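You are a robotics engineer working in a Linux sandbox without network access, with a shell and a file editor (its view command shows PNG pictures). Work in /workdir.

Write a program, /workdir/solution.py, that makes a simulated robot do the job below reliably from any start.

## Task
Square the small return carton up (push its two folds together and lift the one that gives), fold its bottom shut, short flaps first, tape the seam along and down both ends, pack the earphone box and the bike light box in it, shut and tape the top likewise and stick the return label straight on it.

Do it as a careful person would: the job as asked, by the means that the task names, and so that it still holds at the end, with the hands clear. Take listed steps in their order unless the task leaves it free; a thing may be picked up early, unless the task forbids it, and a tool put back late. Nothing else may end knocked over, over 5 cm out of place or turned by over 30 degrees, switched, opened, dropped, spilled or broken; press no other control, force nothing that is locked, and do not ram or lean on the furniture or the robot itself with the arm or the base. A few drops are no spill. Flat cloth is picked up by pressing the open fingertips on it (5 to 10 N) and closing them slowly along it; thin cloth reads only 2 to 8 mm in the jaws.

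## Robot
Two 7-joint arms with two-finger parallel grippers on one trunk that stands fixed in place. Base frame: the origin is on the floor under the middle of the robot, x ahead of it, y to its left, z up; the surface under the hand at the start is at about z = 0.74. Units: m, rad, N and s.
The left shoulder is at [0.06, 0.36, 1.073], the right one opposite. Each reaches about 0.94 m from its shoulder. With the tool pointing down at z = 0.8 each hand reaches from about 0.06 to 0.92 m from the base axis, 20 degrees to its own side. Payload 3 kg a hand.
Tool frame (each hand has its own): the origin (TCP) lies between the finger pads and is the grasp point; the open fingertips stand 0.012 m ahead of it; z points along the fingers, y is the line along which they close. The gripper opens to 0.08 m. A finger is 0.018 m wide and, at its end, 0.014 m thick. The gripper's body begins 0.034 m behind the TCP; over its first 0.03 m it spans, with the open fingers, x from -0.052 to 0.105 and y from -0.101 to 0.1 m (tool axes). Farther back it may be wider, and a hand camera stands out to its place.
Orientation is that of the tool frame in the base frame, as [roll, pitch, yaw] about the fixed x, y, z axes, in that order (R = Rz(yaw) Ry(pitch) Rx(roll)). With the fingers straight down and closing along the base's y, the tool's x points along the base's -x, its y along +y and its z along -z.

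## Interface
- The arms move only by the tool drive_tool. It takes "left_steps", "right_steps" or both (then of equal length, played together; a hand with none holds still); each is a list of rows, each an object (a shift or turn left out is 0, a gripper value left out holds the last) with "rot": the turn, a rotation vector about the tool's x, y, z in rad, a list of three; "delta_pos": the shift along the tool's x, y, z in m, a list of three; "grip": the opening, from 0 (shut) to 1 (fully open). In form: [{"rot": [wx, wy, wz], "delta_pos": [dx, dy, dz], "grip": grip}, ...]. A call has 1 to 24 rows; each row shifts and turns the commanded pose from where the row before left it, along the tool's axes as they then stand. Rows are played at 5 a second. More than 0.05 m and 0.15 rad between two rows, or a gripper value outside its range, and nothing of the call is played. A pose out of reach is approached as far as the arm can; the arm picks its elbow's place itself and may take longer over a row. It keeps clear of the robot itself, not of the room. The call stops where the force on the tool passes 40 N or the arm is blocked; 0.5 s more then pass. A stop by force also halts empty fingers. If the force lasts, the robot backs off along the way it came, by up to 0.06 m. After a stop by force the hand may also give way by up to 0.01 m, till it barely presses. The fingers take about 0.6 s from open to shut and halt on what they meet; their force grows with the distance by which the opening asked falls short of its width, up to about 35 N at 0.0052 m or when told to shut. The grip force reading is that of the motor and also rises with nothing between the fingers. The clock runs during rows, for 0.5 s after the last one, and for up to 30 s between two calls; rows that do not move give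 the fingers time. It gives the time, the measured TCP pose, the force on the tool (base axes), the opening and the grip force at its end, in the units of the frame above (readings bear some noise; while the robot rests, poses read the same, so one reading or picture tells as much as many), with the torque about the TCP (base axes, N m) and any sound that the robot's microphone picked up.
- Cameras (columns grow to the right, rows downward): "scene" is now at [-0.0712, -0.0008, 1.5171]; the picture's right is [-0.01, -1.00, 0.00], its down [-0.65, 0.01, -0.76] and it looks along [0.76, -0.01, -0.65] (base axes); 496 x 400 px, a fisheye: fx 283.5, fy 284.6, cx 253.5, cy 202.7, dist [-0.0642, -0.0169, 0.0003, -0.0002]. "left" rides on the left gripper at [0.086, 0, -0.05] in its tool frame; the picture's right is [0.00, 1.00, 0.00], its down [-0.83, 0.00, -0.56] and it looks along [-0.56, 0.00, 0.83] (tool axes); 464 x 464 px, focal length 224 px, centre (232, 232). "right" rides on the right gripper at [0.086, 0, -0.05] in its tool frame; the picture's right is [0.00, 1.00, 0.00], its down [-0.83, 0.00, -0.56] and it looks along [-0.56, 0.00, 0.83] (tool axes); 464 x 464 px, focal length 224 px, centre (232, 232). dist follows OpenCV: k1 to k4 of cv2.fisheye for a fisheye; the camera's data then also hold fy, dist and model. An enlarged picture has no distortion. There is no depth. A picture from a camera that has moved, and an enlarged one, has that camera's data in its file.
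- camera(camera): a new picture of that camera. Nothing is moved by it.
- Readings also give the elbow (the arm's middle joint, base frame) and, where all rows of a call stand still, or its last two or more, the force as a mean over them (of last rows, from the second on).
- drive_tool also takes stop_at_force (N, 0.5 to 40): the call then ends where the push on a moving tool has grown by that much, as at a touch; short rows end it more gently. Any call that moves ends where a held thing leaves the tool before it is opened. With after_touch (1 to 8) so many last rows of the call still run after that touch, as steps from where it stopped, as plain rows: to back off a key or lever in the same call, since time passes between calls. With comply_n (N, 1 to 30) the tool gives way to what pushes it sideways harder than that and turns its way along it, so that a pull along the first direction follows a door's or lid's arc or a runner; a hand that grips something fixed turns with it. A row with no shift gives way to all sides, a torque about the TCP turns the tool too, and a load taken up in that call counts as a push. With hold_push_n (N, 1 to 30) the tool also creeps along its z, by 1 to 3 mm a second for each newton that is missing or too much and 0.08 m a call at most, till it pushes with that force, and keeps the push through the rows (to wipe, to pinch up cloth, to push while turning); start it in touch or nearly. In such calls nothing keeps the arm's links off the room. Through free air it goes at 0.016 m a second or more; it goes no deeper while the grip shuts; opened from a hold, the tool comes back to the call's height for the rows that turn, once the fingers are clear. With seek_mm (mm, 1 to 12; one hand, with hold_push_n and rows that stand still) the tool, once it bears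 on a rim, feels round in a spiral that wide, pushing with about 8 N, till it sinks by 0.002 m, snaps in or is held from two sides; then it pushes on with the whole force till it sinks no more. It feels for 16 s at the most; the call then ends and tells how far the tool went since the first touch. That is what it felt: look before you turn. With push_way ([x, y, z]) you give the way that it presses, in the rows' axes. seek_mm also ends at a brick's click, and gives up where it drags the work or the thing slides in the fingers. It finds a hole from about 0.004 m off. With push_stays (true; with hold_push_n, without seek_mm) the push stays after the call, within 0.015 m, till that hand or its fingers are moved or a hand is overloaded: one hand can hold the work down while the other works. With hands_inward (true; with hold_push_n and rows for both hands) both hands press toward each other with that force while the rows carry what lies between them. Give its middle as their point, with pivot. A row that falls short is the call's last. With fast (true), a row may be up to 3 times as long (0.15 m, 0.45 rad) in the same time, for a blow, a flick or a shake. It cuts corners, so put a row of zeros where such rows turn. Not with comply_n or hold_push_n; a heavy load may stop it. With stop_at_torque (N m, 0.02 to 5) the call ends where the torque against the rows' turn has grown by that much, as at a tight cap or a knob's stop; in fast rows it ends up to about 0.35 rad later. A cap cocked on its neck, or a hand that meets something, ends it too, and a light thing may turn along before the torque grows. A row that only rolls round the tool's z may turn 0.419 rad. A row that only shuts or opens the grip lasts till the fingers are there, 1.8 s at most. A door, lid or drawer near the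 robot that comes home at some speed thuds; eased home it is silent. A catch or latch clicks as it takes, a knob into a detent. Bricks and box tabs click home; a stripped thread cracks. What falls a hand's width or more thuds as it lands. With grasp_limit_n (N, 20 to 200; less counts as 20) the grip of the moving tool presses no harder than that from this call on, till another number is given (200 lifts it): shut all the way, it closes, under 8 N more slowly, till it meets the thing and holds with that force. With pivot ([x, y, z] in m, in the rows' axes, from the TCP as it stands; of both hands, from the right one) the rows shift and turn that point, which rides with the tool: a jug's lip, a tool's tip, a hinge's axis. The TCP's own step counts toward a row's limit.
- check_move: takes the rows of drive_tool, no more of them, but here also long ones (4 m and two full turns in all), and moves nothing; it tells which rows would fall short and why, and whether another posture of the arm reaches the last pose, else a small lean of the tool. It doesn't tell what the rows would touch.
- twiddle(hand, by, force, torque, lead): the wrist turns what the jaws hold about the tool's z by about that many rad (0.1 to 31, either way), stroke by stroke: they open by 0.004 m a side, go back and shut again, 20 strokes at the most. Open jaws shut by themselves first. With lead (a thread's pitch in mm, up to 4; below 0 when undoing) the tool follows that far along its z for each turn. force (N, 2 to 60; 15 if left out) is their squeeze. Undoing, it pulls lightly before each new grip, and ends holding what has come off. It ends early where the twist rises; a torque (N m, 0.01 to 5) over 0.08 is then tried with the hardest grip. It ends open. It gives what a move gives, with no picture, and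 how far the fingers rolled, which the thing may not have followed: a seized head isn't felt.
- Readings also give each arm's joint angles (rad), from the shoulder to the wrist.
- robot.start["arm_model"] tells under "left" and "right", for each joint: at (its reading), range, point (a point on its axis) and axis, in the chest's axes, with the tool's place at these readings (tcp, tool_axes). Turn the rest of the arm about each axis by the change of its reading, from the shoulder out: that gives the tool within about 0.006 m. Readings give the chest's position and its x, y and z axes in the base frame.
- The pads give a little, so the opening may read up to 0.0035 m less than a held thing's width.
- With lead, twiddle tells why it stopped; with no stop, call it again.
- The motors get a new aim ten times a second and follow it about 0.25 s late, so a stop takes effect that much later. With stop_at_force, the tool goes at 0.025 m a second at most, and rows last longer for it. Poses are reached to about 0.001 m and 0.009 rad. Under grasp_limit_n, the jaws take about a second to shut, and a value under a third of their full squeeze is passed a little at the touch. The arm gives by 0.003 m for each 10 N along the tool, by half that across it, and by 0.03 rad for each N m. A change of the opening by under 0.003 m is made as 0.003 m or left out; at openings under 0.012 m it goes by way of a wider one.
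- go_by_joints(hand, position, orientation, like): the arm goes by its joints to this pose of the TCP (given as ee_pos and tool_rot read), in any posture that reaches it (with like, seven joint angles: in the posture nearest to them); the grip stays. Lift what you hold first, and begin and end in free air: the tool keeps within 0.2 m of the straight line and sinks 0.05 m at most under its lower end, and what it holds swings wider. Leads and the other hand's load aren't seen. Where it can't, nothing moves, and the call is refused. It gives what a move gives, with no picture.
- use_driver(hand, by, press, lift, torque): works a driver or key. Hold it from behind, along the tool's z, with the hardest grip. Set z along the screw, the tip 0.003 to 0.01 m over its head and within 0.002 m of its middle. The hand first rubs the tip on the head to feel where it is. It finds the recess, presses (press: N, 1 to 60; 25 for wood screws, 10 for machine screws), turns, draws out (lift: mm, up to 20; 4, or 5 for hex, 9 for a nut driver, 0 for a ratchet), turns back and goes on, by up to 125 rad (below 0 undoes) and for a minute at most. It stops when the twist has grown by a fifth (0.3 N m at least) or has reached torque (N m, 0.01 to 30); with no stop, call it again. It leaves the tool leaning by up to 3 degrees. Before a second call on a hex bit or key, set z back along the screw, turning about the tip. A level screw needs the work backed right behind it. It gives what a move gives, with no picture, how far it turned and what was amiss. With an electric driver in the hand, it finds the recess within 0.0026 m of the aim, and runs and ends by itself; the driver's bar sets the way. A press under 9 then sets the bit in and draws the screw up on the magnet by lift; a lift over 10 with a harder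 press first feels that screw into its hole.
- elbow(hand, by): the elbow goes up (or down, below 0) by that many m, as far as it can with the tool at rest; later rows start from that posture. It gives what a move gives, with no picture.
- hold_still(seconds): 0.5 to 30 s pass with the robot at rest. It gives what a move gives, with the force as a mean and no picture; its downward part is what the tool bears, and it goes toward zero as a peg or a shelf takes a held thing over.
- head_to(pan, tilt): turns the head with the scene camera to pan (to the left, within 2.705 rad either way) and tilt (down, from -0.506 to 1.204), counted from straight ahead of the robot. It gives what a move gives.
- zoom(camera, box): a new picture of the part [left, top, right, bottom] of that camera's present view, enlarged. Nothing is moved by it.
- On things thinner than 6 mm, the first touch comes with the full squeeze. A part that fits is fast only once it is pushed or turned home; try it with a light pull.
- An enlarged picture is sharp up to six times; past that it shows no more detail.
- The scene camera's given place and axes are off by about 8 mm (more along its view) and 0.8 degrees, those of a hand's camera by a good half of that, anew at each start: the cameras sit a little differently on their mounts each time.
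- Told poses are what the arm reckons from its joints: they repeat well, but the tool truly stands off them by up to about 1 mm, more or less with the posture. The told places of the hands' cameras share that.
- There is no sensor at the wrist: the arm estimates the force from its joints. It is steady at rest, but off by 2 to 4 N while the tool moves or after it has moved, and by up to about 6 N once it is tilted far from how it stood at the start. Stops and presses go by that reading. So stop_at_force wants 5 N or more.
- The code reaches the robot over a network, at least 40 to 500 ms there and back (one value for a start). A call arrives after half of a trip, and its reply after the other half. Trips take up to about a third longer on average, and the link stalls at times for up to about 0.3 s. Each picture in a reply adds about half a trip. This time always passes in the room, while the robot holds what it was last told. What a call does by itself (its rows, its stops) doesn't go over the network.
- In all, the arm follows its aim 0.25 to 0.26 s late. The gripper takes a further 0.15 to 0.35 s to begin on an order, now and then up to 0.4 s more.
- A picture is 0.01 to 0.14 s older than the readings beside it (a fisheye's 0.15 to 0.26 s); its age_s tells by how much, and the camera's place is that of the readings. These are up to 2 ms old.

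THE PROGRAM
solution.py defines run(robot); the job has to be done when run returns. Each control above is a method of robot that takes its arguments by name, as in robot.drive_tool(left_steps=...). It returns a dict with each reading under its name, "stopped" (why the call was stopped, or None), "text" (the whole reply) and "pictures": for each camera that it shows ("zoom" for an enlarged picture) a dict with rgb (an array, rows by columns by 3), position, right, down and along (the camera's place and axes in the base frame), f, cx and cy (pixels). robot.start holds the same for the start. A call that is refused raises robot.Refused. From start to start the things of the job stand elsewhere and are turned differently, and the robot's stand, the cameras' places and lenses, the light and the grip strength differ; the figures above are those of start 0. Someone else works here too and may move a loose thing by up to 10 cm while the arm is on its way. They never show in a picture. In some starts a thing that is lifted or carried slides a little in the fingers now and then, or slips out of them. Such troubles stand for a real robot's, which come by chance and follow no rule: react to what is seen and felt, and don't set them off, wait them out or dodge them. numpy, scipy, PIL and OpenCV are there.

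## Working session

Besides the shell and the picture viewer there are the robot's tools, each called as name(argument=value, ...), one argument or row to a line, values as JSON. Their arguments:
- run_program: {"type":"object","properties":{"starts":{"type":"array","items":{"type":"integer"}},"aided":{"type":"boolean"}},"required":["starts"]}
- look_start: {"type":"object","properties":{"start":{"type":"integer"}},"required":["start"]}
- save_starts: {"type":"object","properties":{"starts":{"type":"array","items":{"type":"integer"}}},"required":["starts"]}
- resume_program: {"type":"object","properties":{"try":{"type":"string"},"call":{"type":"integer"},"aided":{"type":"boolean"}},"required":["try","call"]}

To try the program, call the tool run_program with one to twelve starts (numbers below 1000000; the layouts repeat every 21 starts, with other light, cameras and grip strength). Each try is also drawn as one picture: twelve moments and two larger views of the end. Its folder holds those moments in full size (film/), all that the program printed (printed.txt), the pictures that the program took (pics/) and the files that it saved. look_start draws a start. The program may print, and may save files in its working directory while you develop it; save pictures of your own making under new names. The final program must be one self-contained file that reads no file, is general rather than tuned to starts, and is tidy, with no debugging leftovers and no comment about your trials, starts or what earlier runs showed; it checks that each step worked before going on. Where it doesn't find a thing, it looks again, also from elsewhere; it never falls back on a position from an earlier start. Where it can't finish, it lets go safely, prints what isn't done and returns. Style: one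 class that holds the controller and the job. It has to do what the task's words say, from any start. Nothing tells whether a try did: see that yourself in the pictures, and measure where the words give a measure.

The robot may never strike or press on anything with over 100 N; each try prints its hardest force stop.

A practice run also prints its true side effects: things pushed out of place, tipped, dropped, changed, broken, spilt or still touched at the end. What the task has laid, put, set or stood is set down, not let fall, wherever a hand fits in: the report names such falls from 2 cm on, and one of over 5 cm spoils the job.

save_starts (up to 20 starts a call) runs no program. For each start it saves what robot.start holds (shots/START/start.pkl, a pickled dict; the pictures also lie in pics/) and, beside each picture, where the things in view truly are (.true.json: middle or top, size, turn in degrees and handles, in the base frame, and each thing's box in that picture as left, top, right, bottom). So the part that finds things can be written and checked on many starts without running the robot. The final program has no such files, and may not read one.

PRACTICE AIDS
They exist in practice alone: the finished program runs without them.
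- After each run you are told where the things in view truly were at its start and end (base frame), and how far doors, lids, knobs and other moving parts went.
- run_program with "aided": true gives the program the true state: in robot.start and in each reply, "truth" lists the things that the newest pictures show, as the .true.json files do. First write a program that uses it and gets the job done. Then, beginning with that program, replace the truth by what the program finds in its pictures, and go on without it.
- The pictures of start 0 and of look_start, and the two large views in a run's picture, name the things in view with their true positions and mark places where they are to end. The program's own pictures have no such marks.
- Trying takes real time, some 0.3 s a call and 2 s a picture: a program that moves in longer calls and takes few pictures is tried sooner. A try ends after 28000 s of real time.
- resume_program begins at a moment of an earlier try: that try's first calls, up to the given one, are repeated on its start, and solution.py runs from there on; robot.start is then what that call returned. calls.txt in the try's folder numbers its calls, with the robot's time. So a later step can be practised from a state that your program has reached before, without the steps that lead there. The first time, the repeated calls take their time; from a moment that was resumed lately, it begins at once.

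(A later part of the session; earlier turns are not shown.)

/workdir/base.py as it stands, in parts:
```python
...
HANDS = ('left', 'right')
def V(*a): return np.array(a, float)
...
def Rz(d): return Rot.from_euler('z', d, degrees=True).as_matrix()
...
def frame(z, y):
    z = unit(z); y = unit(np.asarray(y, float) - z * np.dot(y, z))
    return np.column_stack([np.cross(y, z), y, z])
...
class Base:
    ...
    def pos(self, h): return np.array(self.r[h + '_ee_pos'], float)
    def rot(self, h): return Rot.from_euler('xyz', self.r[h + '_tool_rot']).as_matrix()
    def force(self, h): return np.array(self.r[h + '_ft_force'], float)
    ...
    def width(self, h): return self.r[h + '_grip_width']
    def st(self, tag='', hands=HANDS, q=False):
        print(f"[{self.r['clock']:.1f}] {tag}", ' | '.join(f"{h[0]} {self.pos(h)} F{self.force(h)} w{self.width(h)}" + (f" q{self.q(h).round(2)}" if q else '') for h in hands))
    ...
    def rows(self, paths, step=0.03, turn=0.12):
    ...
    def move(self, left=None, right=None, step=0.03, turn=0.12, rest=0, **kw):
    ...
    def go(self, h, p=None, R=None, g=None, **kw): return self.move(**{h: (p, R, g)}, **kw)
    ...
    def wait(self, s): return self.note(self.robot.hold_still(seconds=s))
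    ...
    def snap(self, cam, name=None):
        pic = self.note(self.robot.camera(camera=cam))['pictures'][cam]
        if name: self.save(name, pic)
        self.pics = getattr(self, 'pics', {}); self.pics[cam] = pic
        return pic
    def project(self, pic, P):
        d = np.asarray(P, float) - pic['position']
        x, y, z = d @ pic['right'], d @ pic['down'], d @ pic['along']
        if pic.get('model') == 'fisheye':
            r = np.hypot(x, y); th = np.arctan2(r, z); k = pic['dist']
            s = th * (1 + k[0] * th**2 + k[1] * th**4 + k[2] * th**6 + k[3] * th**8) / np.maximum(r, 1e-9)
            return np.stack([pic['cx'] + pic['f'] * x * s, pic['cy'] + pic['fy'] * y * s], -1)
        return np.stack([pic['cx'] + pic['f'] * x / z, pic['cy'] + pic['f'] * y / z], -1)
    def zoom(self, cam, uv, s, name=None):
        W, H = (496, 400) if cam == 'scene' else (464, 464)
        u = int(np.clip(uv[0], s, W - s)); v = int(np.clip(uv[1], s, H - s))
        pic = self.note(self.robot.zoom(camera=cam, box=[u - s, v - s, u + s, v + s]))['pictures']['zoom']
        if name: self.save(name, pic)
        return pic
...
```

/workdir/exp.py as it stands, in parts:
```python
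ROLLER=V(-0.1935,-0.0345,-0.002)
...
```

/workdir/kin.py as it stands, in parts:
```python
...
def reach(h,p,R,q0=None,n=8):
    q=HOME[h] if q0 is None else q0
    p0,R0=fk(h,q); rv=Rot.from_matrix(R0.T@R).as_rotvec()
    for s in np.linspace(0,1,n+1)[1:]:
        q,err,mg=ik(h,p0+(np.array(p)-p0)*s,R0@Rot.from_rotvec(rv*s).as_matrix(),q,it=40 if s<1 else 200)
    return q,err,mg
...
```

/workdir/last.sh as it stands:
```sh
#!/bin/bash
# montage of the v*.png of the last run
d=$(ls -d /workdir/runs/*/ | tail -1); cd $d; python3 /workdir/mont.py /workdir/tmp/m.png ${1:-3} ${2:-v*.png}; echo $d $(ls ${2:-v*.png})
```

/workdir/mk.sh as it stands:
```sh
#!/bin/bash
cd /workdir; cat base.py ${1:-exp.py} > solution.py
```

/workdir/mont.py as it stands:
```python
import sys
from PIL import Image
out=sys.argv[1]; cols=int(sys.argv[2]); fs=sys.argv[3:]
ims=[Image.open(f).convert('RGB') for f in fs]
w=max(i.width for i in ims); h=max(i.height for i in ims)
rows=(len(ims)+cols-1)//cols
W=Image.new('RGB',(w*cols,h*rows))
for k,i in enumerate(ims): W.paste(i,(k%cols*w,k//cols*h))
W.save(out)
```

View /workdir/tmp/m.png

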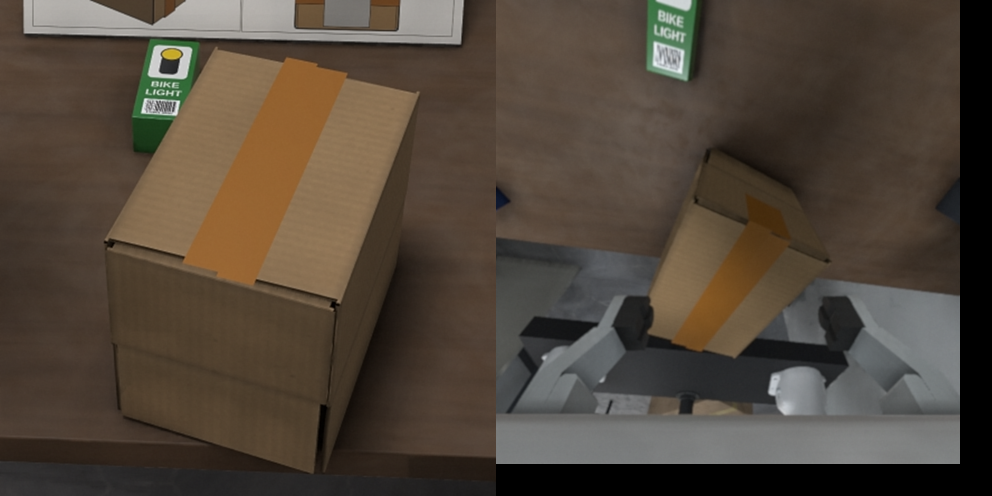

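```bash
cd /workdir
cat > tmp/k3.py <<'E'
import sys; sys.path.insert(0,'/workdir')
from kin import *
def lab(az,t,cam=1):
    t=np.radians(t); return Rz(az)@frame([np.cos(t),0,-np.sin(t)],cam*V(np.sin(t),0,np.cos(t)))
for p,az in [((0.696,-0.425,0.815),0),((0.59,-0.50,0.815),4),((0.61,-0.49,0.815),35),((0.68,-0.39,0.815),-27),((0.78,-0.35,0.815),-35),((0.72,-0.53,0.815),8)]:
  for t in (30,45,60):
    for cam in (1,-1):
        R=lab(az,t,cam); R1=Rz(az)@frame([0,0,-1],[cam,0,0])
        q,err,mg=reach('right',V(*p)+V(-0.05,0,0.15),R1); q,err,mg=reach('right',V(*p),R,q); print(p,az,t,'cam',R[:,0].round(1),q.round(2),round(err,4),round(mg,2))
E
python3 tmp/k3.py; python3 mont.py tmp/m.png 2 runs/003_start3/lab.png runs/003_start3/lab2.png
```

```text
(0.696, -0.425, 0.815) 0 30 cam [0. 1. 0.] [-0.71  0.98  0.63  2.23 -0.   -0.58  0.97] 0.1323 0.0
(0.696, -0.425, 0.815) 0 30 cam [ 0. -1.  0.] [-0.71  0.98  0.63  2.23 -0.   -0.58 -2.17] 0.1322 0.0
(0.696, -0.425, 0.815) 0 45 cam [0. 1. 0.] [-0.47  0.76  0.39  2.21  0.13 -0.56  1.15] 0.0001 0.01
(0.696, -0.425, 0.815) 0 45 cam [ 0. -1.  0.] [-0.52  0.78  0.47  2.21  0.2  -0.57 -2.09] 0.0001 0.01
(0.696, -0.425, 0.815) 0 60 cam [0. 1. 0.] [-0.24  0.62  0.17  2.17  0.22 -0.17  1.22] 0.0 0.41
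(0.696, -0.425, 0.815) 0 60 cam [ 0. -1.  0.] [-0.24  0.63  0.19  2.16  0.32 -0.17 -2.02] 0.0 0.41
(0.59, -0.5, 0.815) 4 30 cam [-0.1  1.   0. ] [-0.35  0.43  0.02  2.36  2.62  0.73 -1.38] 0.0 0.24
(0.59, -0.5, 0.815) 4 30 cam [ 0.1 -1.   0. ] [ 1.1   1.3  -1.17  2.48  2.86  1.23 -3.49] 0.0001 0.0
(0.59, -0.5, 0.815) 4 45 cam [-0.1  1.   0. ] [-0.37  0.44  0.12  2.23  2.5   0.34 -1.24] 0.0 0.36
(0.59, -0.5, 0.815) 4 45 cam [ 0.1 -1.   0. ] [ 1.02  1.08 -1.18  2.4   2.44  0.99 -3.46] 0.0002 0.19
(0.59, -0.5, 0.815) 4 60 cam [-0.1  1.   0. ] [-1.    0.66  0.86  2.36  0.93 -0.33  0.14] 0.0001 0.24
(0.59, -0.5, 0.815) 4 60 cam [ 0.1 -1.   0. ] [ 0.1   0.47 -0.25  2.22  1.88  0.21 -3.57] 0.0002 0.08
(0.61, -0.49, 0.815) 35 30 cam [-0.6  0.8  0. ] [-0.5   0.51  0.1   2.23  1.85  0.84 -1.14] 0.0 0.81
(0.61, -0.49, 0.815) 35 30 cam [ 0.6 -0.8  0. ] [ 0.9   1.5  -1.26  2.36  2.65  1.85 -3.65] 0.0001 0.0
(0.61, -0.49, 0.815) 35 45 cam [-0.6  0.8  0. ] [-0.49  0.48  0.19  2.21  1.65  0.53 -0.91] 0.0 0.83
(0.61, -0.49, 0.815) 35 45 cam [ 0.6 -0.8  0. ] [-1.39  0.93  1.07  2.35  0.53 -0.07 -3.39] 0.0 0.26
(0.61, -0.49, 0.815) 35 60 cam [-0.6  0.8  0. ] [-0.46  0.47  0.24  2.22  1.2   0.31 -0.44] 0.0 0.81
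(0.61, -0.49, 0.815) 35 60 cam [ 0.6 -0.8  0. ] [-0.35  0.46  0.13  2.21  1.26  0.35 -3.61] 0.0002 0.04
(0.68, -0.39, 0.815) -27 30 cam [0.5 0.9 0. ] [ 0.63  0.94 -0.48  2.2   0.62 -0.58  1.89] 0.0671 0.0
(0.68, -0.39, 0.815) -27 30 cam [-0.5 -0.9  0. ] [ 1.08  1.32 -1.06  2.28  0.   -0.58 -0.23] 0.0095 0.0
(0.68, -0.39, 0.815) -27 45 cam [0.5 0.9 0. ] [ 0.54  0.77 -0.42  2.22  0.57 -0.46  1.76] 0.0001 0.12
(0.68, -0.39, 0.815) -27 45 cam [-0.5 -0.9  0. ] [ 0.86  0.96 -0.94  2.25 -0.34 -0.43 -0.32] 0.0001 0.15
(0.68, -0.39, 0.815) -27 60 cam [0.5 0.9 0. ] [ 0.53  0.67 -0.45  2.19  0.53 -0.09  1.73] 0.0 0.35
(0.68, -0.39, 0.815) -27 60 cam [-0.5 -0.9  0. ] [ 0.46  0.65 -0.52  2.21 -0.31 -0.1  -0.69] 0.0 0.47
(0.78, -0.35, 0.815) -35 30 cam [0.6 0.8 0. ] [ 1.05  1.47 -0.98  1.71  1.29 -0.07  1.82] 0.0001 0.25
(0.78, -0.35, 0.815) -35 30 cam [-0.6 -0.8  0. ] [ 1.    1.36 -1.15  1.85 -0.58 -0.17  0.39] 0.0 0.37
(0.78, -0.35, 0.815) -35 45 cam [0.6 0.8 0. ] [ 0.96  1.25 -0.91  1.75  1.12  0.11  1.77] 0.0 0.3
(0.78, -0.35, 0.815) -35 45 cam [-0.6 -0.8  0. ] [ 0.71  0.99 -0.79  1.83 -0.55 -0.02 -0.04] 0.0 0.56
(0.78, -0.35, 0.815) -35 60 cam [0.6 0.8 0. ] [ 0.87  1.12 -0.89  1.71  0.99  0.38  1.77] 0.0 0.31
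(0.78, -0.35, 0.815) -35 60 cam [-0.6 -0.8  0. ] [ 0.37  0.81 -0.39  1.78 -0.36  0.21 -0.47] 0.0 0.79
(0.72, -0.53, 0.815) 8 30 cam [-0.1  1.   0. ] [-1.29  1.44  1.17  2.05  0.26 -0.55 -0.05] 0.0001 0.03
(0.72, -0.53, 0.815) 8 30 cam [ 0.1 -1.   0. ] [-1.29  1.44  1.17  2.05  0.26 -0.55 -3.19] 0.0001 0.03
(0.72, -0.53, 0.815) 8 45 cam [-0.1  1.   0. ] [-1.03  1.03  0.94  1.98  0.68 -0.35  0.03] 0.0 0.22
(0.72, -0.53, 0.815) 8 45 cam [ 0.1 -1.   0. ] [-1.04  1.04  0.95  1.98  0.72 -0.36 -3.15] 0.0 0.22
(0.72, -0.53, 0.815) 8 60 cam [-0.1  1.   0. ] [-0.5   0.71  0.31  1.95  0.6   0.03  0.53] 0.0 0.61
(0.72, -0.53, 0.815) 8 60 cam [ 0.1 -1.   0. ] [-0.49  0.71  0.3   1.95  0.63  0.04 -2.64] 0.0 0.61
```

View /workdir/tmp/m.png

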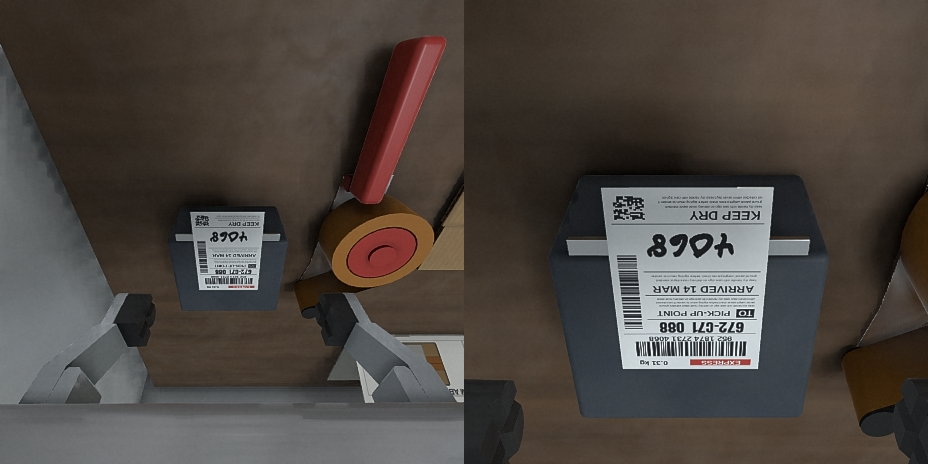

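```bash
cd /workdir && cat > exp.py <<'E'
def lab(az,t):
    t=np.radians(t); return Rz(az)@frame([np.cos(t),0,-np.sin(t)],V(np.sin(t),0,np.cos(t)))
def run(robot):
    b=Base(robot)
    def L(tag):
        pic=b.snap('right'); b.zoom('right',(232,300),120,tag); t=b.truth['return label']; print(tag,t['centre'],t['yaw'],t['tilt'],t['foot_top_z'],t['size'],b.force('right'),b.width('right'))
    R=lab(0,52); z=R[:,2]; n=R[:,1]; y=-0.425; xe=0.712; zl=0.815; g=0.03
    def at(a,gap=0):
        q=np.radians(a); edge=V(xe-0.024*np.cos(q),y,zl+0.024*np.sin(q))
        return edge+0.004*z+n*(g/2-gap)
    b.go('right',V(0.62,y,0.97),lab(0,90),g); b.go('right',at(0,0.008)-0.05*z,R); b.st(q=True,hands=['right'])
    b.go('right',at(0,0.008),step=0.01,rest=1); L('pre')
    b.move(right=[(at(a),) for a in (0,10,20,30)],step=0.004,rest=1); L('30')
    b.move(right=[(at(a),) for a in (40,52)],step=0.004,rest=1); L('52')
    p=at(52)
    b.move(right=[(p-n*(g-w)/2,R,w) for w in (0.024,0.018,0.012,0.006,0.0)],rest=3); L('shut')
    p=b.cmd['right'][0]
    b.go('right',p+V(-0.02,0,0.01),step=0.005,rest=1); L('pull1')
    b.go('right',p+V(-0.06,0,0.04),step=0.01,rest=1); L('pull2')
    b.go('right',p+V(-0.08,0,0.13),step=0.02,rest=1); L('up')
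    b.go('right',V(0.63,-0.05,0.90),step=0.03,rest=2); L('over'); b.st(q=True,hands=['right'])
    pic=b.snap('scene'); b.zoom('scene',b.project(pic,V(0.67,-0.05,0.85)),45,'scene')
E
./mk.sh
```

```text
(no output)
```

run_program(
  starts=[3],
  aided=true,
)

```text
start 3: the program ran to its end; ended at 28 s after 28 calls; force stops 1, the hardest at 40 N; side effects: rt label is still touched; picture: runs/036_start3/film.png
truly, at the start (base frame, m): earphone box middle [0.612, 0.407, 0.757], turned 27.0 degrees; small return carton inside top [0.653, 0.105, 0.818], turned -90.0 degrees; bike light box middle [0.892, 0.083, 0.76], turned -93.0 degrees; return label middle [0.738, -0.425, 0.815], turned -90.0 degrees; red tape gun middle [0.719, -0.262, 0.769], turned 0.0 degrees; small return carton back bottom flap middle [0.609, -0.045, 0.751], turned to 0.0 degrees (shut 90.0, open 0.0); small return carton back wall middle [0.695, -0.045, 0.751], turned to 178.0 degrees (shut 90.0, open 0.0); small return carton left bottom flap middle [0.613, 0.14, 0.748], turned to 0.0 degrees (shut 90.0, open 0.0); small return carton back top flap middle [0.781, -0.045, 0.751], turned to 0.0 degrees (shut 90.0, open 0.0); small return carton front bottom flap middle [0.609, 0.105, 0.742], turned to 0.0 degrees (shut 90.0, open 0.0); label feeder middle [0.771, -0.425, 0.777], turned -90.0 degrees; small return carton left wall middle [0.695, 0.14, 0.748], turned to 2.0 degrees (shut 90.0, open 0.0); small return carton left top flap middle [0.777, 0.14, 0.748], turned to 0.0 degrees (shut 90.0, open 0.0); small return carton front top flap middle [0.781, 0.105, 0.742], turned to 0.0 degrees (shut 90.0, open 0.0)
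truly, at the end (base frame, m): small return carton middle [0.695, 0.105, 0.742], turned -90.0 degrees; earphone box middle [0.612, 0.407, 0.757], turned 27.0 degrees; small return carton inside top [0.653, 0.105, 0.818], turned -90.0 degrees; bike light box middle [0.892, 0.083, 0.76], turned -93.0 degrees; return label middle [0.652, -0.051, 0.862], turned -90.0 degrees; small return carton back bottom flap middle [0.609, -0.045, 0.751], turned to 0.0 degrees (shut 90.0, open 0.0); small return carton back wall middle [0.695, -0.045, 0.751], turned to 178.0 degrees (shut 90.0, open 0.0); small return carton back top flap middle [0.781, -0.045, 0.751], turned to 0.0 degrees (shut 90.0, open 0.0); small return carton front bottom flap middle [0.609, 0.105, 0.742], turned to 0.0 degrees (shut 90.0, open 0.0); small return carton left bottom flap middle [0.613, 0.14, 0.748], turned to 0.0 degrees (shut 90.0, open 0.0); small return carton left wall middle [0.695, 0.14, 0.748], turned to 2.0 degrees (shut 90.0, open 0.0); small return carton front top flap middle [0.781, 0.105, 0.742], turned to 0.0 degrees (shut 90.0, open 0.0); red tape gun middle [0.719, -0.262, 0.769], turned 0.0 degrees; small return carton left top flap middle [0.777, 0.14, 0.748], turned to 0.0 degrees (shut 90.0, open 0.0); label feeder middle [0.771, -0.425, 0.777], turned -90.0 degrees
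truly, parts that move: small return carton back bottom flap turns from 90 (shut) to 0 (open) degrees: 0 at the start, 0 to 0 on the way, 0 at the end; small return carton back wall turns from 90 (shut) to 0 (open) degrees: 178 at the start, 178 to 178 on the way, 178 at the end; small return carton left bottom flap turns from 90 (shut) to 0 (open) degrees: 0 at the start, 0 to 0 on the way, 0 at the end; small return carton back top flap turns from 90 (shut) to 0 (open) degrees: 0 at the start, 0 to 0 on the way, 0 at the end; small return carton front bottom flap turns from 90 (shut) to 0 (open) degrees: 0 at the start, 0 to 0 on the way, 0 at the end; small return carton left wall turns from 90 (shut) to 0 (open) degrees: 2 at the start, 2 to 2 on the way, 2 at the end; small return carton left top flap turns from 90 (shut) to 0 (open) degrees: 0 at the start, 0 to 0 on the way, 0 at the end; small return carton front top flap turns from 90 (shut) to 0 (open) degrees: 0 at the start, 0 to 0 on the way, 0 at the end
[6.0]  r [ 0.6654 -0.4236  0.855 ] F[-0.1 -0.3  1.8] w0.03 q[-0.52  0.55  0.48  2.33  0.38 -0.38  0.99]
   STOP 7.8 stopped in row 6 (right hand): the force on the tool passed its limit at 40 N (the readings are from after the stop); the commanded pose is now the measured one
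pre [0.738, -0.425, 0.815] -90.0 0 [0.814, 0.816] [0.066, 0.1, 0.0] [ 0.7 -1.7  1.5] 0.03
30 [0.739, -0.425, 0.822] -90.0 0 [0.815, 0.828] [0.066, 0.1, 0.0] [-1.9 -2.2 -0.6] 0.0304
52 [0.741, -0.425, 0.826] -90.0 0 [0.815, 0.837] [0.066, 0.1, 0.0] [ 1.8 -0.5 -1.4] 0.03
shut [0.728, -0.425, 0.841] -90.0 52 [0.815, 0.867] [0.066, 0.1, 0.0] [ 6.4 -0.6  7.9] 0.0004
pull1 [0.719, -0.424, 0.831] -90.0 8 [0.815, 0.846] [0.066, 0.1, 0.0] [-1.5  0.6  0.3] 0.0004
pull2 [0.674, -0.424, 0.846] -90.0 42 [0.815, 0.877] [0.066, 0.1, 0.0] [ 1.6 -1.7  1.3] 0.0004
up [0.643, -0.425, 0.925] -90.0 59 [0.883, 0.967] [0.066, 0.1, 0.0] [-1.3 -0.8  0.2] 0.0004
over [0.652, -0.051, 0.862] -90.0 58 [0.82, 0.904] [0.066, 0.1, 0.0] [-0.6 -1.6  1.3] 0.0004
[27.5]  r [ 0.6289 -0.052   0.8992] F[-0.6 -1.6  1.3] w0.0004 q[ 1.54  0.8  -0.92  2.09  1.13  0.1   1.41]
```

```bash
cd /workdir; ./last.sh 3
```

```text
/workdir/runs/036_start3/ v01_pre.png v02_30.png v03_52.png v04_shut.png v05_pull1.png v06_pull2.png v07_up.png v08_over.png v09_scene.png
```

View /workdir/tmp/m.png

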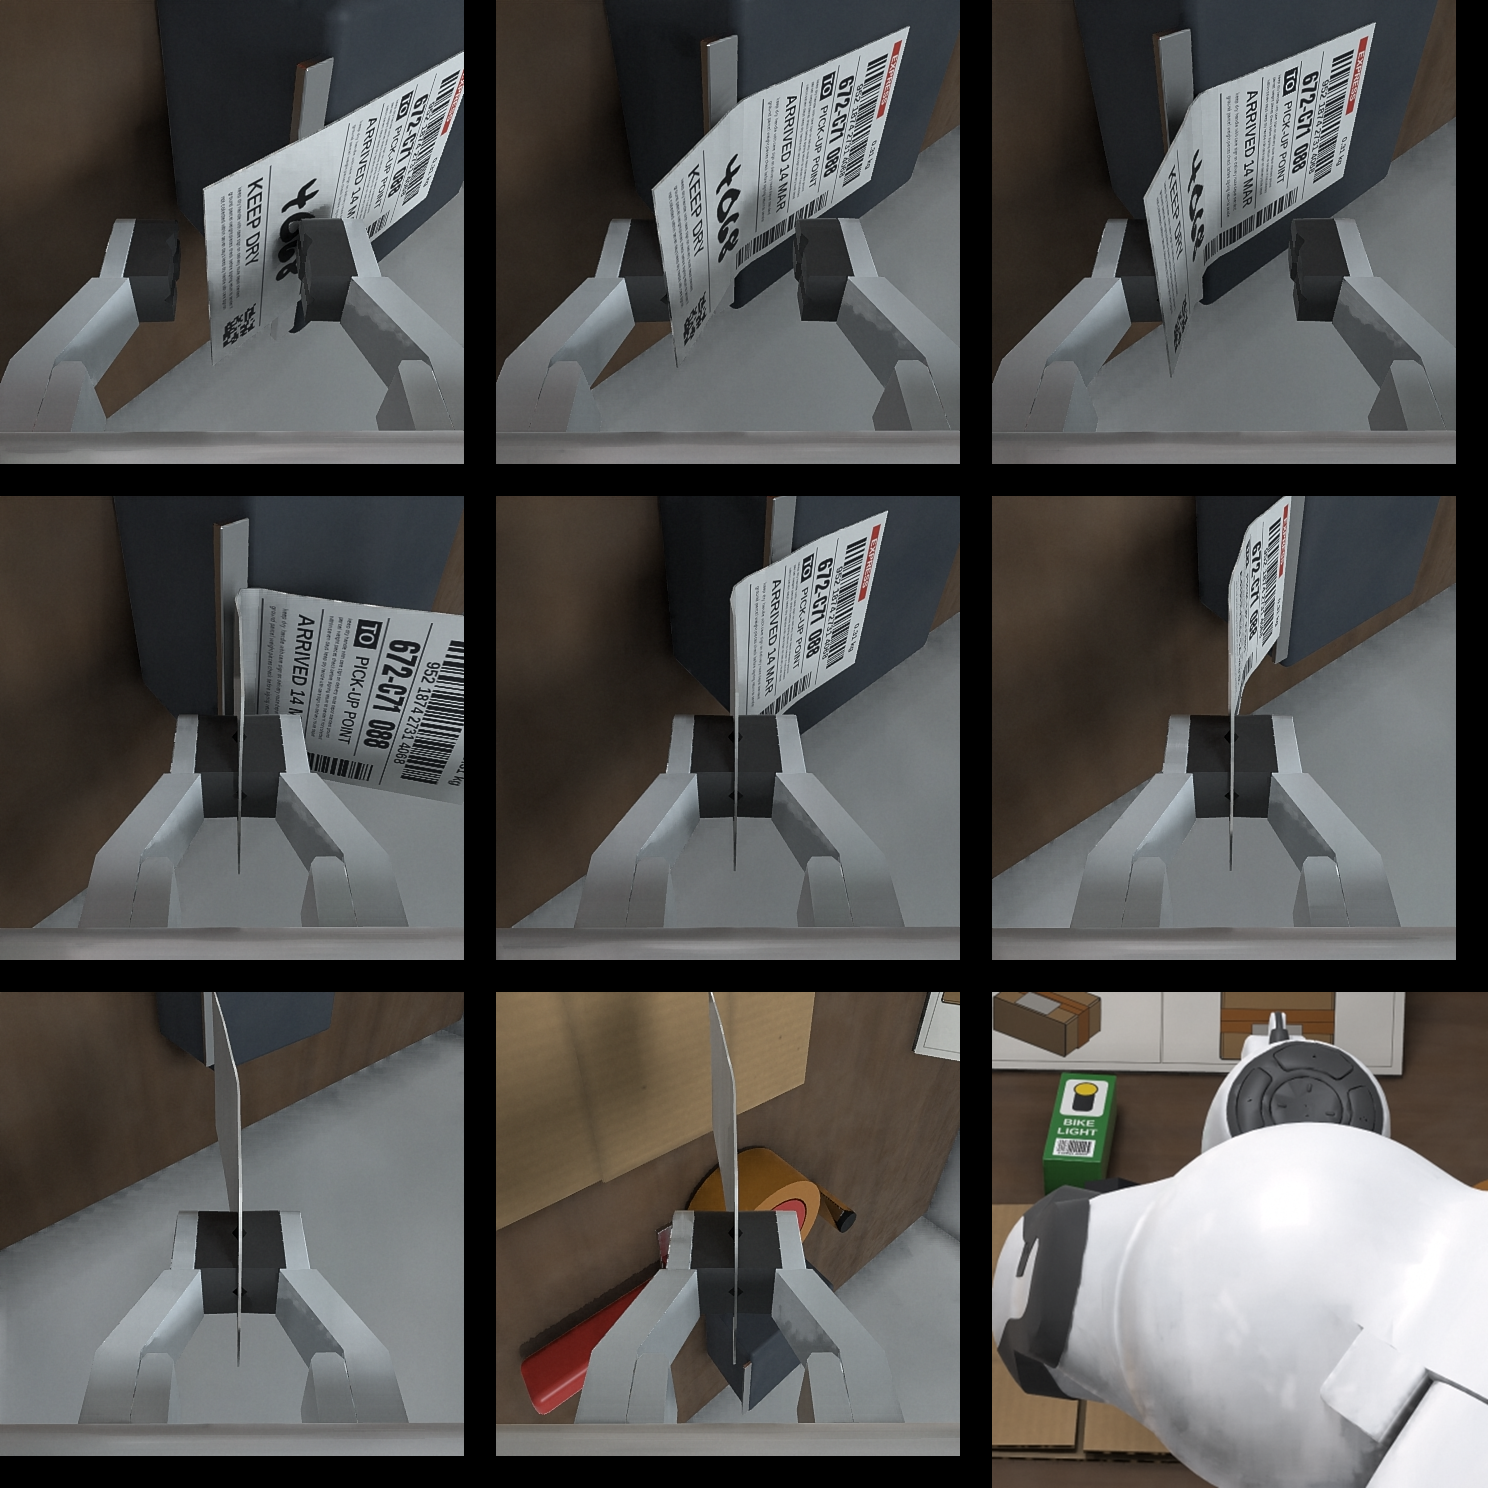

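```bash
cd /workdir
cat > exp.py <<'E'
def lab(az,t):
    t=np.radians(t); return Rz(az)@frame([np.cos(t),0,-np.sin(t)],V(np.sin(t),0,np.cos(t)))
def run(robot):
    b=Base(robot); b.wait(0.5); b.cmd={h:(b.pos(h),b.rot(h)) for h in HANDS}
    def L(tag,h='right'):
        pic=b.snap(h,tag); t=b.truth['return label']; print(tag,t['centre'],t['yaw'],t['tilt'],t['foot_top_z'],b.force('right'),b.width('right'),b.pos('right'))
    R=lab(0,52); z=R[:,2]; n=R[:,1]; y=-0.05; zs=0.7527; far=V(0.745,y,zs)
    def at(a): q=np.radians(a); return far+0.07*V(-np.cos(q),0,np.sin(q))-0.024*z
    b.go('right',at(58)+V(0,0,0.02)); b.go('right',at(58),step=0.005,rest=1); L('touch')
    b.move(right=[(at(a),) for a in (50,40,30,20)],step=0.005,rest=1); L('20')
    b.move(right=[(at(a),) for a in (15,10,5,1)],step=0.003,rest=1); L('flat')
    p=b.cmd['right'][0]
    b.move(right=[(p+n*w/2,R,w) for w in (0.012,0.02)],rest=3); L('open')
    p=b.cmd['right'][0]
    b.go('right',p+V(-0.035,0,0.003),step=0.004,rest=1); L('back')
    b.go('right',p+V(-0.05,0,0.07),step=0.01,rest=1); L('away')
    b.go('right',V(0.70,y,0.80),frame([0,0,-1],[1,0,0]),0.03); b.go('right',V(0.70,y,0.761),step=0.005,rest=2); L('press'); b.go('right',V(0.70,y,0.80)); L('after')
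    b.go('right',V(0.67,y,0.80)); b.go('right',V(0.67,y,0.761),step=0.005,rest=2); b.go('right',V(0.67,y,0.83)); L('after2')
E
./mk.sh; tail -1 runs/036_start3/calls.txt
```

```text
28 28.3 s zoom
```

resume_program(
  try="036_start3",
  call=28,
  aided=true,
)

```text
start 3: the program ran to its end; ended at 57 s after 23 calls; force stops 2, the hardest at 41 N; side effects: none; picture: runs/037_start3/film.png
truly, at the start (base frame, m): earphone box middle [0.612, 0.407, 0.757], turned 27.0 degrees; small return carton inside top [0.653, 0.105, 0.818], turned -90.0 degrees; bike light box middle [0.892, 0.083, 0.76], turned -93.0 degrees; return label middle [0.738, -0.425, 0.815], turned -90.0 degrees; red tape gun middle [0.719, -0.262, 0.769], turned 0.0 degrees; small return carton back bottom flap middle [0.609, -0.045, 0.751], turned to 0.0 degrees (shut 90.0, open 0.0); small return carton back wall middle [0.695, -0.045, 0.751], turned to 178.0 degrees (shut 90.0, open 0.0); small return carton left bottom flap middle [0.613, 0.14, 0.748], turned to 0.0 degrees (shut 90.0, open 0.0); small return carton back top flap middle [0.781, -0.045, 0.751], turned to 0.0 degrees (shut 90.0, open 0.0); small return carton front bottom flap middle [0.609, 0.105, 0.742], turned to 0.0 degrees (shut 90.0, open 0.0); label feeder middle [0.771, -0.425, 0.777], turned -90.0 degrees; small return carton left wall middle [0.695, 0.14, 0.748], turned to 2.0 degrees (shut 90.0, open 0.0); small return carton left top flap middle [0.777, 0.14, 0.748], turned to 0.0 degrees (shut 90.0, open 0.0); small return carton front top flap middle [0.781, 0.105, 0.742], turned to 0.0 degrees (shut 90.0, open 0.0)
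truly, at the end (base frame, m): earphone box middle [0.612, 0.407, 0.757], turned 27.0 degrees; small return carton inside top [0.631, 0.111, 0.823], turned -98.0 degrees; bike light box middle [0.892, 0.083, 0.76], turned -93.0 degrees; return label middle [0.667, -0.056, 0.8], turned -99.0 degrees; small return carton back wall middle [0.65, -0.046, 0.764], turned to 177.1 degrees (shut 90.0, open 0.0); small return carton back top flap middle [0.736, -0.058, 0.764], turned to 0.0 degrees (shut 90.0, open 0.0); small return carton back bottom flap middle [0.565, -0.033, 0.764], turned to 0.2 degrees (shut 90.0, open 0.0); small return carton front top flap middle [0.757, 0.089, 0.747], turned to 0.3 degrees (shut 90.0, open 0.0); small return carton front bottom flap middle [0.587, 0.114, 0.747], turned to 0.3 degrees (shut 90.0, open 0.0); small return carton left wall middle [0.677, 0.137, 0.753], turned to 2.9 degrees (shut 90.0, open 0.0); small return carton left top flap middle [0.759, 0.125, 0.753], turned to 0.0 degrees (shut 90.0, open 0.0); small return carton left bottom flap middle [0.596, 0.149, 0.753], turned to 0.0 degrees (shut 90.0, open 0.0); red tape gun middle [0.719, -0.262, 0.769], turned 0.0 degrees; carton leaflet middle [1.099, 0.02, 0.873], turned -90.0 degrees
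truly, parts that move: small return carton back bottom flap turns from 90 (shut) to 0 (open) degrees: 0 at the start, 0 to 0.5 on the way, 0.2 at the end; small return carton back wall turns from 90 (shut) to 0 (open) degrees: 178 at the start, 177.1 to 178 on the way, 177.1 at the end; small return carton left bottom flap turns from 90 (shut) to 0 (open) degrees: 0 at the start, 0 to 0 on the way, 0 at the end; small return carton back top flap turns from 90 (shut) to 0 (open) degrees: 0 at the start, 0 to 0 on the way, 0 at the end; small return carton front bottom flap turns from 90 (shut) to 0 (open) degrees: 0 at the start, 0 to 0.3 on the way, 0.3 at the end; small return carton left wall turns from 90 (shut) to 0 (open) degrees: 2 at the start, 2 to 2.9 on the way, 2.9 at the end; small return carton left top flap turns from 90 (shut) to 0 (open) degrees: 0 at the start, 0 to 0 on the way, 0 at the end; small return carton front top flap turns from 90 (shut) to 0 (open) degrees: 0 at the start, 0 to 0.3 on the way, 0.3 at the end
touch [0.717, -0.049, 0.794] -90.0 59 [0.752, 0.836] [-0.4  1.5  1.6] 0.0004 [ 0.6936 -0.0499  0.8312]
20 [0.702, -0.049, 0.776] -90.0 26 [0.752, 0.8] [2.2 1.7 2.3] 0.0004 [ 0.6647 -0.0497  0.7955]
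flat [0.7, -0.049, 0.765] -90.0 1 [0.751, 0.779] [ 0.6 -2.1  4.9] 0.0004 [ 0.6598 -0.0502  0.7744]
open [0.703, -0.048, 0.766] -89.0 8 [0.753, 0.779] [-1.3 -1.   0.8] 0.0203 [ 0.6683 -0.0497  0.7791]
back [0.667, -0.055, 0.767] -96.0 20 [0.753, 0.782] [ 1.6 -1.9  0.8] 0.0203 [ 0.6329 -0.0501  0.7823]
away [0.635, -0.061, 0.818] -109.0 86 [0.78, 0.855] [-0.1  0.1 -1.8] 0.0203 [ 0.6179 -0.0499  0.8491]
   STOP 50.5 stopped in row 7 (right hand): the force on the tool passed its limit at 41 N (the readings are from after the stop); the commanded pose is now the measured one
press [0.69, -0.053, 0.768] -98.0 93 [0.75, 0.786] [0.6 0.9 5.4] 0.0304 [ 0.7038 -0.0501  0.7965]
after [0.687, -0.053, 0.77] -98.0 86 [0.752, 0.787] [0.8 2.4 0.5] 0.0304 [ 0.6994 -0.0503  0.7982]
after2 [0.664, -0.056, 0.8] -100.0 97 [0.765, 0.834] [ 0.4 -0.6 -1.5] 0.0304 [ 0.6691 -0.0497  0.827 ]
```

```bash
cd /workdir; ./last.sh 3
```

```text
/workdir/runs/037_start3/ v01_touch.png v02_20.png v03_flat.png v04_open.png v05_back.png v06_away.png v07_press.png v08_after.png v09_after2.png
```

View /workdir/tmp/m.png

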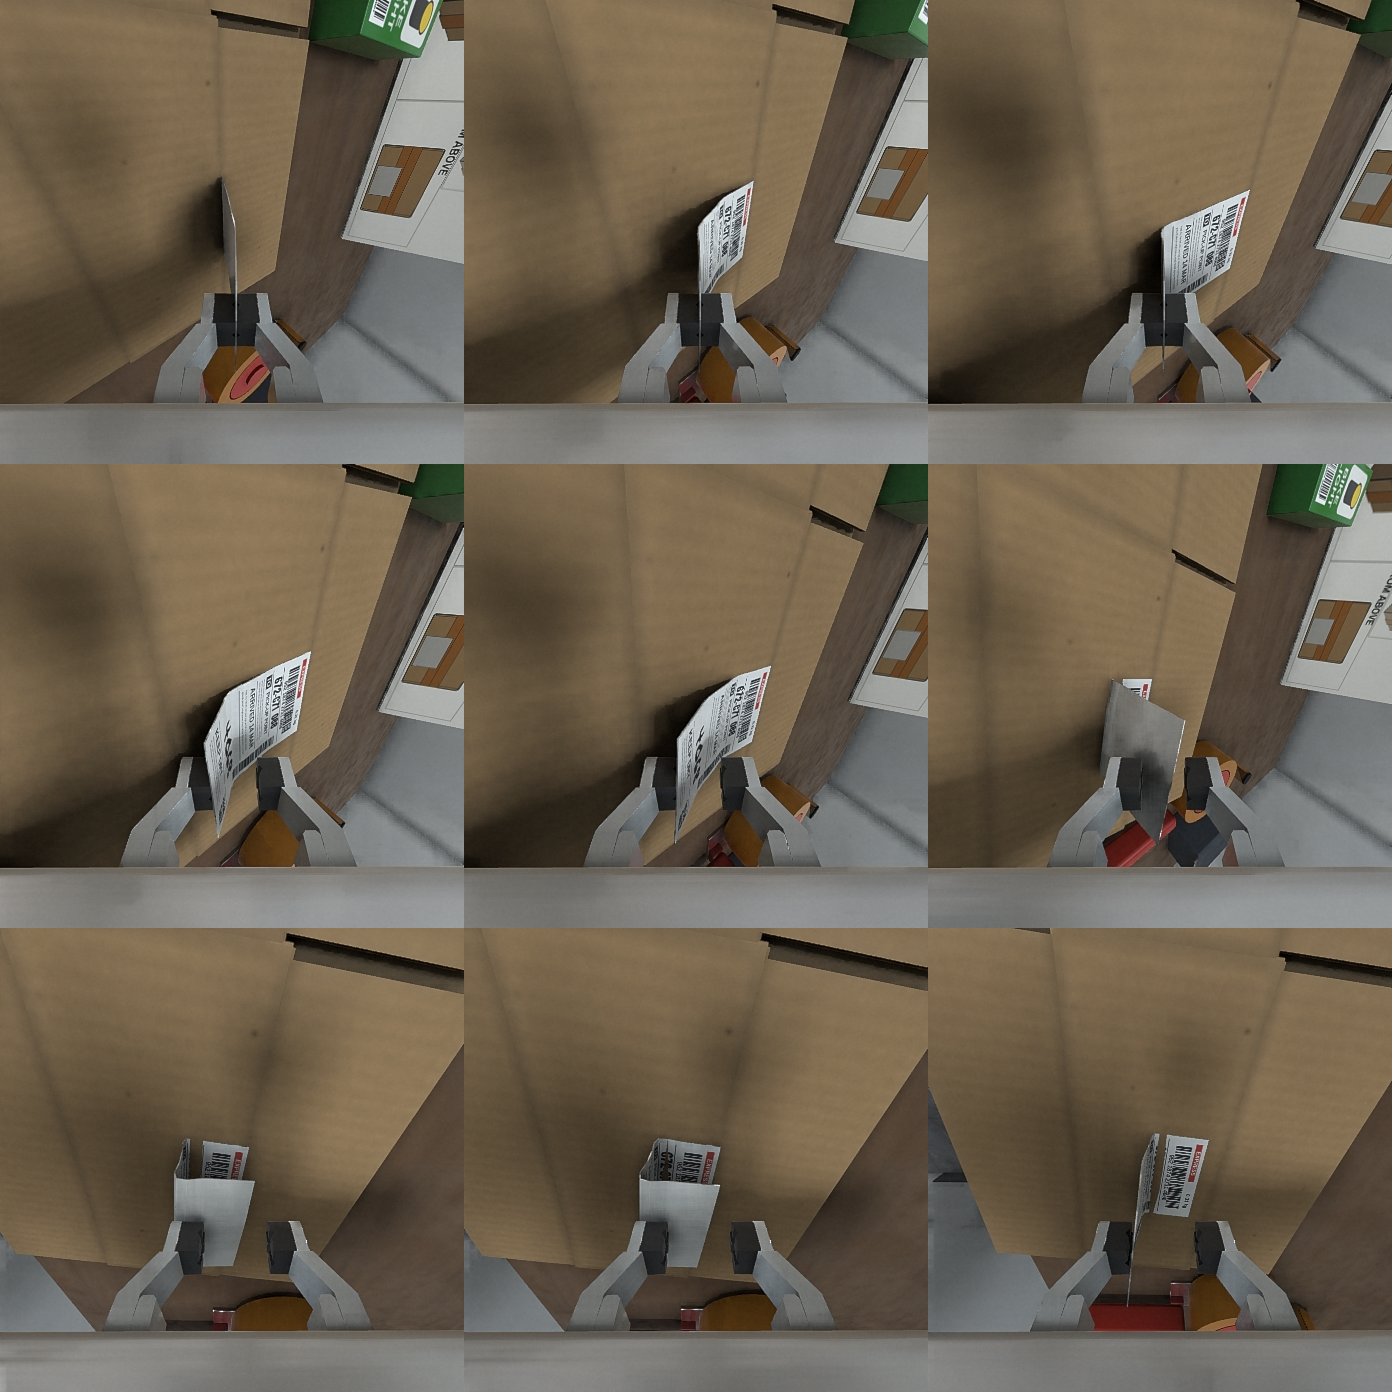

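```bash
cd /workdir
cat > exp.py <<'E'
def lab(az,t):
    t=np.radians(t); return Rz(az)@frame([np.cos(t),0,-np.sin(t)],V(np.sin(t),0,np.cos(t)))
def run(robot):
    b=Base(robot); b.wait(0.5); b.cmd={h:(b.pos(h),b.rot(h)) for h in HANDS}
    def L(tag,h='right'):
        pic=b.snap(h,tag); t=b.truth['return label']; print(tag,t['centre'],t['yaw'],t['tilt'],t['foot_top_z'],b.force('right'),b.force('left'),b.pos('right'))
    R=lab(0,52); z=R[:,2]; n=R[:,1]; y=-0.05; zs=0.7527; far=V(0.745,y,zs)
    def at(a): q=np.radians(a); return far+0.07*V(-np.cos(q),0,np.sin(q))-0.024*z
    b.go('right',at(58)+V(0,0,0.02)); b.go('right',at(58),step=0.005)
    b.move(right=[(at(a),) for a in (50,40,30,20,15,10,5,1)],step=0.004,rest=1); L('flat')
    def lp(x,s,h):
        s=np.radians(s); Rl=frame([0,-np.sin(s),-np.cos(s)],[1,0,0])
        return V(x+0.012+0.0065,y,zs+h)-Rl@V(0.009,0,0.012),Rl,0.024
    b.go('left',*lp(0.70,40,0)[:1] and (lp(0.70,40,0)[0]+V(0.02,0.15,0.12),lp(0.70,40,0)[1],0.024))
    ok=None
    for s in (20,30,40):
        for x in (0.69,0.70,0.71,0.73):
            p,Rl,g=lp(x,s,0); rows=b.rows({'left':[(p,Rl,g)]},0.05,0.15)['left']
            t=robot.check_move(left_steps=rows)['text']; print(s,x,t[:150].replace('\n',' '))
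            if 'other arm' not in t:
                ok=ok or (x,s); break
    x,s=ok or (0.74,40)
    b.go('left',*lp(x,s,0.015)); b.go('left',*lp(x,s,-0.004),step=0.004,rest=2); L('pinned')
    p=b.cmd['right'][0]
    b.move(right=[(p+n*w/2,R,w) for w in (0.012,0.02)],rest=3); L('open')
    p=b.cmd['right'][0]
    for d in (0.004,0.008,0.012,0.018,0.035):
        b.go('right',p+V(-d,0,0.1*d),step=0.003,rest=2); print(d,b.pos('right')-p,b.force('right'))
    L('back')
    b.go('right',p+V(-0.06,-0.05,0.07),step=0.01,rest=1); L('away')
    b.go('right',V(0.55,-0.25,0.95))
    b.go('left',*lp(x,s,0.03)); b.snap('left','l'); print(b.truth['return label'])
    b.go('left',V(0.68,y,0.80),frame([0,0,-1],[1,0,0]),0.024); b.go('left',V(0.68,y,0.761),step=0.005,rest=2); L('press','left'); b.go('left',V(0.68,y,0.83)); L('after','left')
E
./mk.sh
```

```text
(no output)
```

resume_program(
  try="036_start3",
  call=28,
  aided=true,
)

```text
start 3: the program ran to its end; ended at 64 s after 31 calls; force stops 2, the hardest at 67 N; side effects: none; picture: runs/038_start3/film.png
truly, at the start (base frame, m): earphone box middle [0.612, 0.407, 0.757], turned 27.0 degrees; small return carton inside top [0.653, 0.105, 0.818], turned -90.0 degrees; bike light box middle [0.892, 0.083, 0.76], turned -93.0 degrees; return label middle [0.738, -0.425, 0.815], turned -90.0 degrees; red tape gun middle [0.719, -0.262, 0.769], turned 0.0 degrees; small return carton back bottom flap middle [0.609, -0.045, 0.751], turned to 0.0 degrees (shut 90.0, open 0.0); small return carton back wall middle [0.695, -0.045, 0.751], turned to 178.0 degrees (shut 90.0, open 0.0); small return carton left bottom flap middle [0.613, 0.14, 0.748], turned to 0.0 degrees (shut 90.0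, open 0.0); small return carton back top flap middle [0.781, -0.045, 0.751], turned to 0.0 degrees (shut 90.0, open 0.0); small return carton front bottom flap middle [0.609, 0.105, 0.742], turned to 0.0 degrees (shut 90.0, open 0.0); label feeder middle [0.771, -0.425, 0.777], turned -90.0 degrees; small return carton left wall middle [0.695, 0.14, 0.748], turned to 2.0 degrees (shut 90.0, open 0.0); small return carton left top flap middle [0.777, 0.14, 0.748], turned to 0.0 degrees (shut 90.0, open 0.0); small return carton front top flap middle [0.781, 0.105, 0.742], turned to 0.0 degrees (shut 90.0, open 0.0)
truly, at the end (base frame, m): small return carton middle [0.698, 0.096, 0.742], turned -92.0 degrees; earphone box middle [0.612, 0.407, 0.757], turned 27.0 degrees; bike light box middle [0.892, 0.083, 0.76], turned -93.0 degrees; return label middle [0.689, -0.057, 0.753], turned -91.0 degrees; small return carton back wall middle [0.693, -0.053, 0.751], turned to 178.0 degrees (shut 90.0, open 0.0); small return carton back bottom flap middle [0.607, -0.051, 0.751], turned to 0.4 degrees (shut 90.0, open 0.0); small return carton back top flap middle [0.779, -0.056, 0.751], turned to 0.0 degrees (shut 90.0, open 0.0); small return carton front top flap middle [0.784, 0.093, 0.742], turned to -0.0 degrees (shut 90.0, open 0.0); small return carton front bottom flap middle [0.612, 0.099, 0.742], turned to 0.0 degrees (shut 90.0, open 0.0); small return carton left wall middle [0.699, 0.131, 0.748], turned to 2.0 degrees (shut 90.0, open 0.0); small return carton left top flap middle [0.782, 0.129, 0.748], turned to 0.0 degrees (shut 90.0, open 0.0); small return carton left bottom flap middle [0.617, 0.134, 0.748], turned to 0.0 degrees (shut 90.0, open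 0.0); red tape gun middle [0.719, -0.262, 0.769], turned 0.0 degrees; carton leaflet middle [1.099, 0.02, 0.873], turned -90.0 degrees; label feeder middle [0.771, -0.425, 0.777], turned -90.0 degrees
truly, parts that move: small return carton back bottom flap turns from 90 (shut) to 0 (open) degrees: 0 at the start, 0 to 0.6 on the way, 0.4 at the end; small return carton back wall turns from 90 (shut) to 0 (open) degrees: 178 at the start, 178 to 178 on the way, 178 at the end; small return carton left bottom flap turns from 90 (shut) to 0 (open) degrees: 0 at the start, 0 to 0 on the way, 0 at the end; small return carton back top flap turns from 90 (shut) to 0 (open) degrees: 0 at the start, 0 to 0 on the way, 0 at the end; small return carton front bottom flap turns from 90 (shut) to 0 (open) degrees: 0 at the start, 0 to 0 on the way, 0 at the end; small return carton left wall turns from 90 (shut) to 0 (open) degrees: 2 at the start, 2 to 2 on the way, 2 at the end; small return carton left top flap turns from 90 (shut) to 0 (open) degrees: 0 at the start, 0 to 0 on the way, 0 at the end; small return carton front top flap turns from 90 (shut) to 0 (open) degrees: 0 at the start, 0 to 0 on the way, -0 at the end
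.4  0.8 -0.2] [ 0.6604 -0.0499  0.776 ]
20 0.69 left hand would fall short: row 4 (row 4: the arm would meet the other arm; short by 0.015 m and 0.035 rad; no clear posture reaches the last pose fro
20 0.7 every row is in reach
30 0.69 every row is in reach
40 0.69 every row is in reach
pinned [0.699, -0.056, 0.765] -90.0 2 [0.75, 0.779] [-14.1 -23.9   0.6] [12.3 25.3 16.7] [ 0.6592 -0.0571  0.7731]
    TEXT 47.9 ['right hand out of reach, approached as far as the arm can: row 1 (row 1: the arm would meet the other arm; short by 0.006 m and 0.0 rad)']
open [0.696, -0.056, 0.763] -90.0 2 [0.75, 0.776] [-13.1 -23.7  -0.2] [11.7 25.1 16.9] [ 0.659  -0.0572  0.7731]
0.004 [-0.0009 -0.0001 -0.0001] [ -7.3 -24.8  -3. ]
0.008 [-0.0027 -0.0008  0.0003] [ -1.5 -26.3  -7.1]
0.012 [-0.0046 -0.0012 -0.0004] [  3.4 -26.1  -8.6]
0.018 [-0.006  -0.0019 -0.0003] [  5.7 -26.   -9.7]
0.035 [-0.006  -0.0019 -0.0003] [  5.6 -26.   -9.7]
back [0.692, -0.058, 0.762] -91.0 2 [0.75, 0.774] [  5.6 -26.   -9.7] [-2.8 26.3 13.1] [ 0.653  -0.0591  0.7728]
    TEXT 57.4 ['right hand out of reach, approached as far as the arm can: row 1 (row 1: the arm would meet the other arm; short by 0.01 m and 0.0 rad)']
away [0.692, -0.058, 0.762] -91.0 2 [0.75, 0.774] [  5.5 -26.1  -9.7] [-2.7 26.2 13.1] [ 0.653  -0.0591  0.7728]
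    TEXT 58.5 ['right hand out of reach, approached as far as the arm can: row 1 (row 1: the arm would meet the other arm; short by 0.028 m and 0.0 rad)']
{'name': 'return label', 'centre': [0.696, -0.057, 0.767], 'size': [0.066, 0.1, 0.0], 'yaw': -91.0, 'tilt': 2, 'foot_top_z': [0.753, 0.782], 'clock': 23}
   STOP 60.8 stopped in row 2 (left hand): the force on the tool passed its limit at 67 N (the readings are from after the stop) (hand on the other arm); the commanded pose 
    TEXT 62.6 ['left hand out of reach, approached as far as the arm can: row 6 (row 6: the arm would meet the other arm; short by 0.005 m and 0.0 rad)']
press [0.689, -0.057, 0.753] -91.0 2 [0.753, 0.754] [-11.3 -12.5  -1.6] [11.9 12.8  4. ] [ 0.6556 -0.0544  0.7962]
   STOP 64.0 stopped in row 2 (right hand): the force on the tool passed its limit at 54 N (the readings are from after the stop) (hand on the other arm); the commanded pose
    TEXT 64.0 ['left hand out of reach, approached as far as the arm can: row 2 (row 2: the arm would meet the other arm; short by 0.006 m and 0.0 rad)']
after [0.689, -0.057, 0.753] -91.0 2 [0.753, 0.754] [-1.  -5.1  2.7] [0.3 2.7 1.4] [ 0.6548 -0.0491  0.8128]
```

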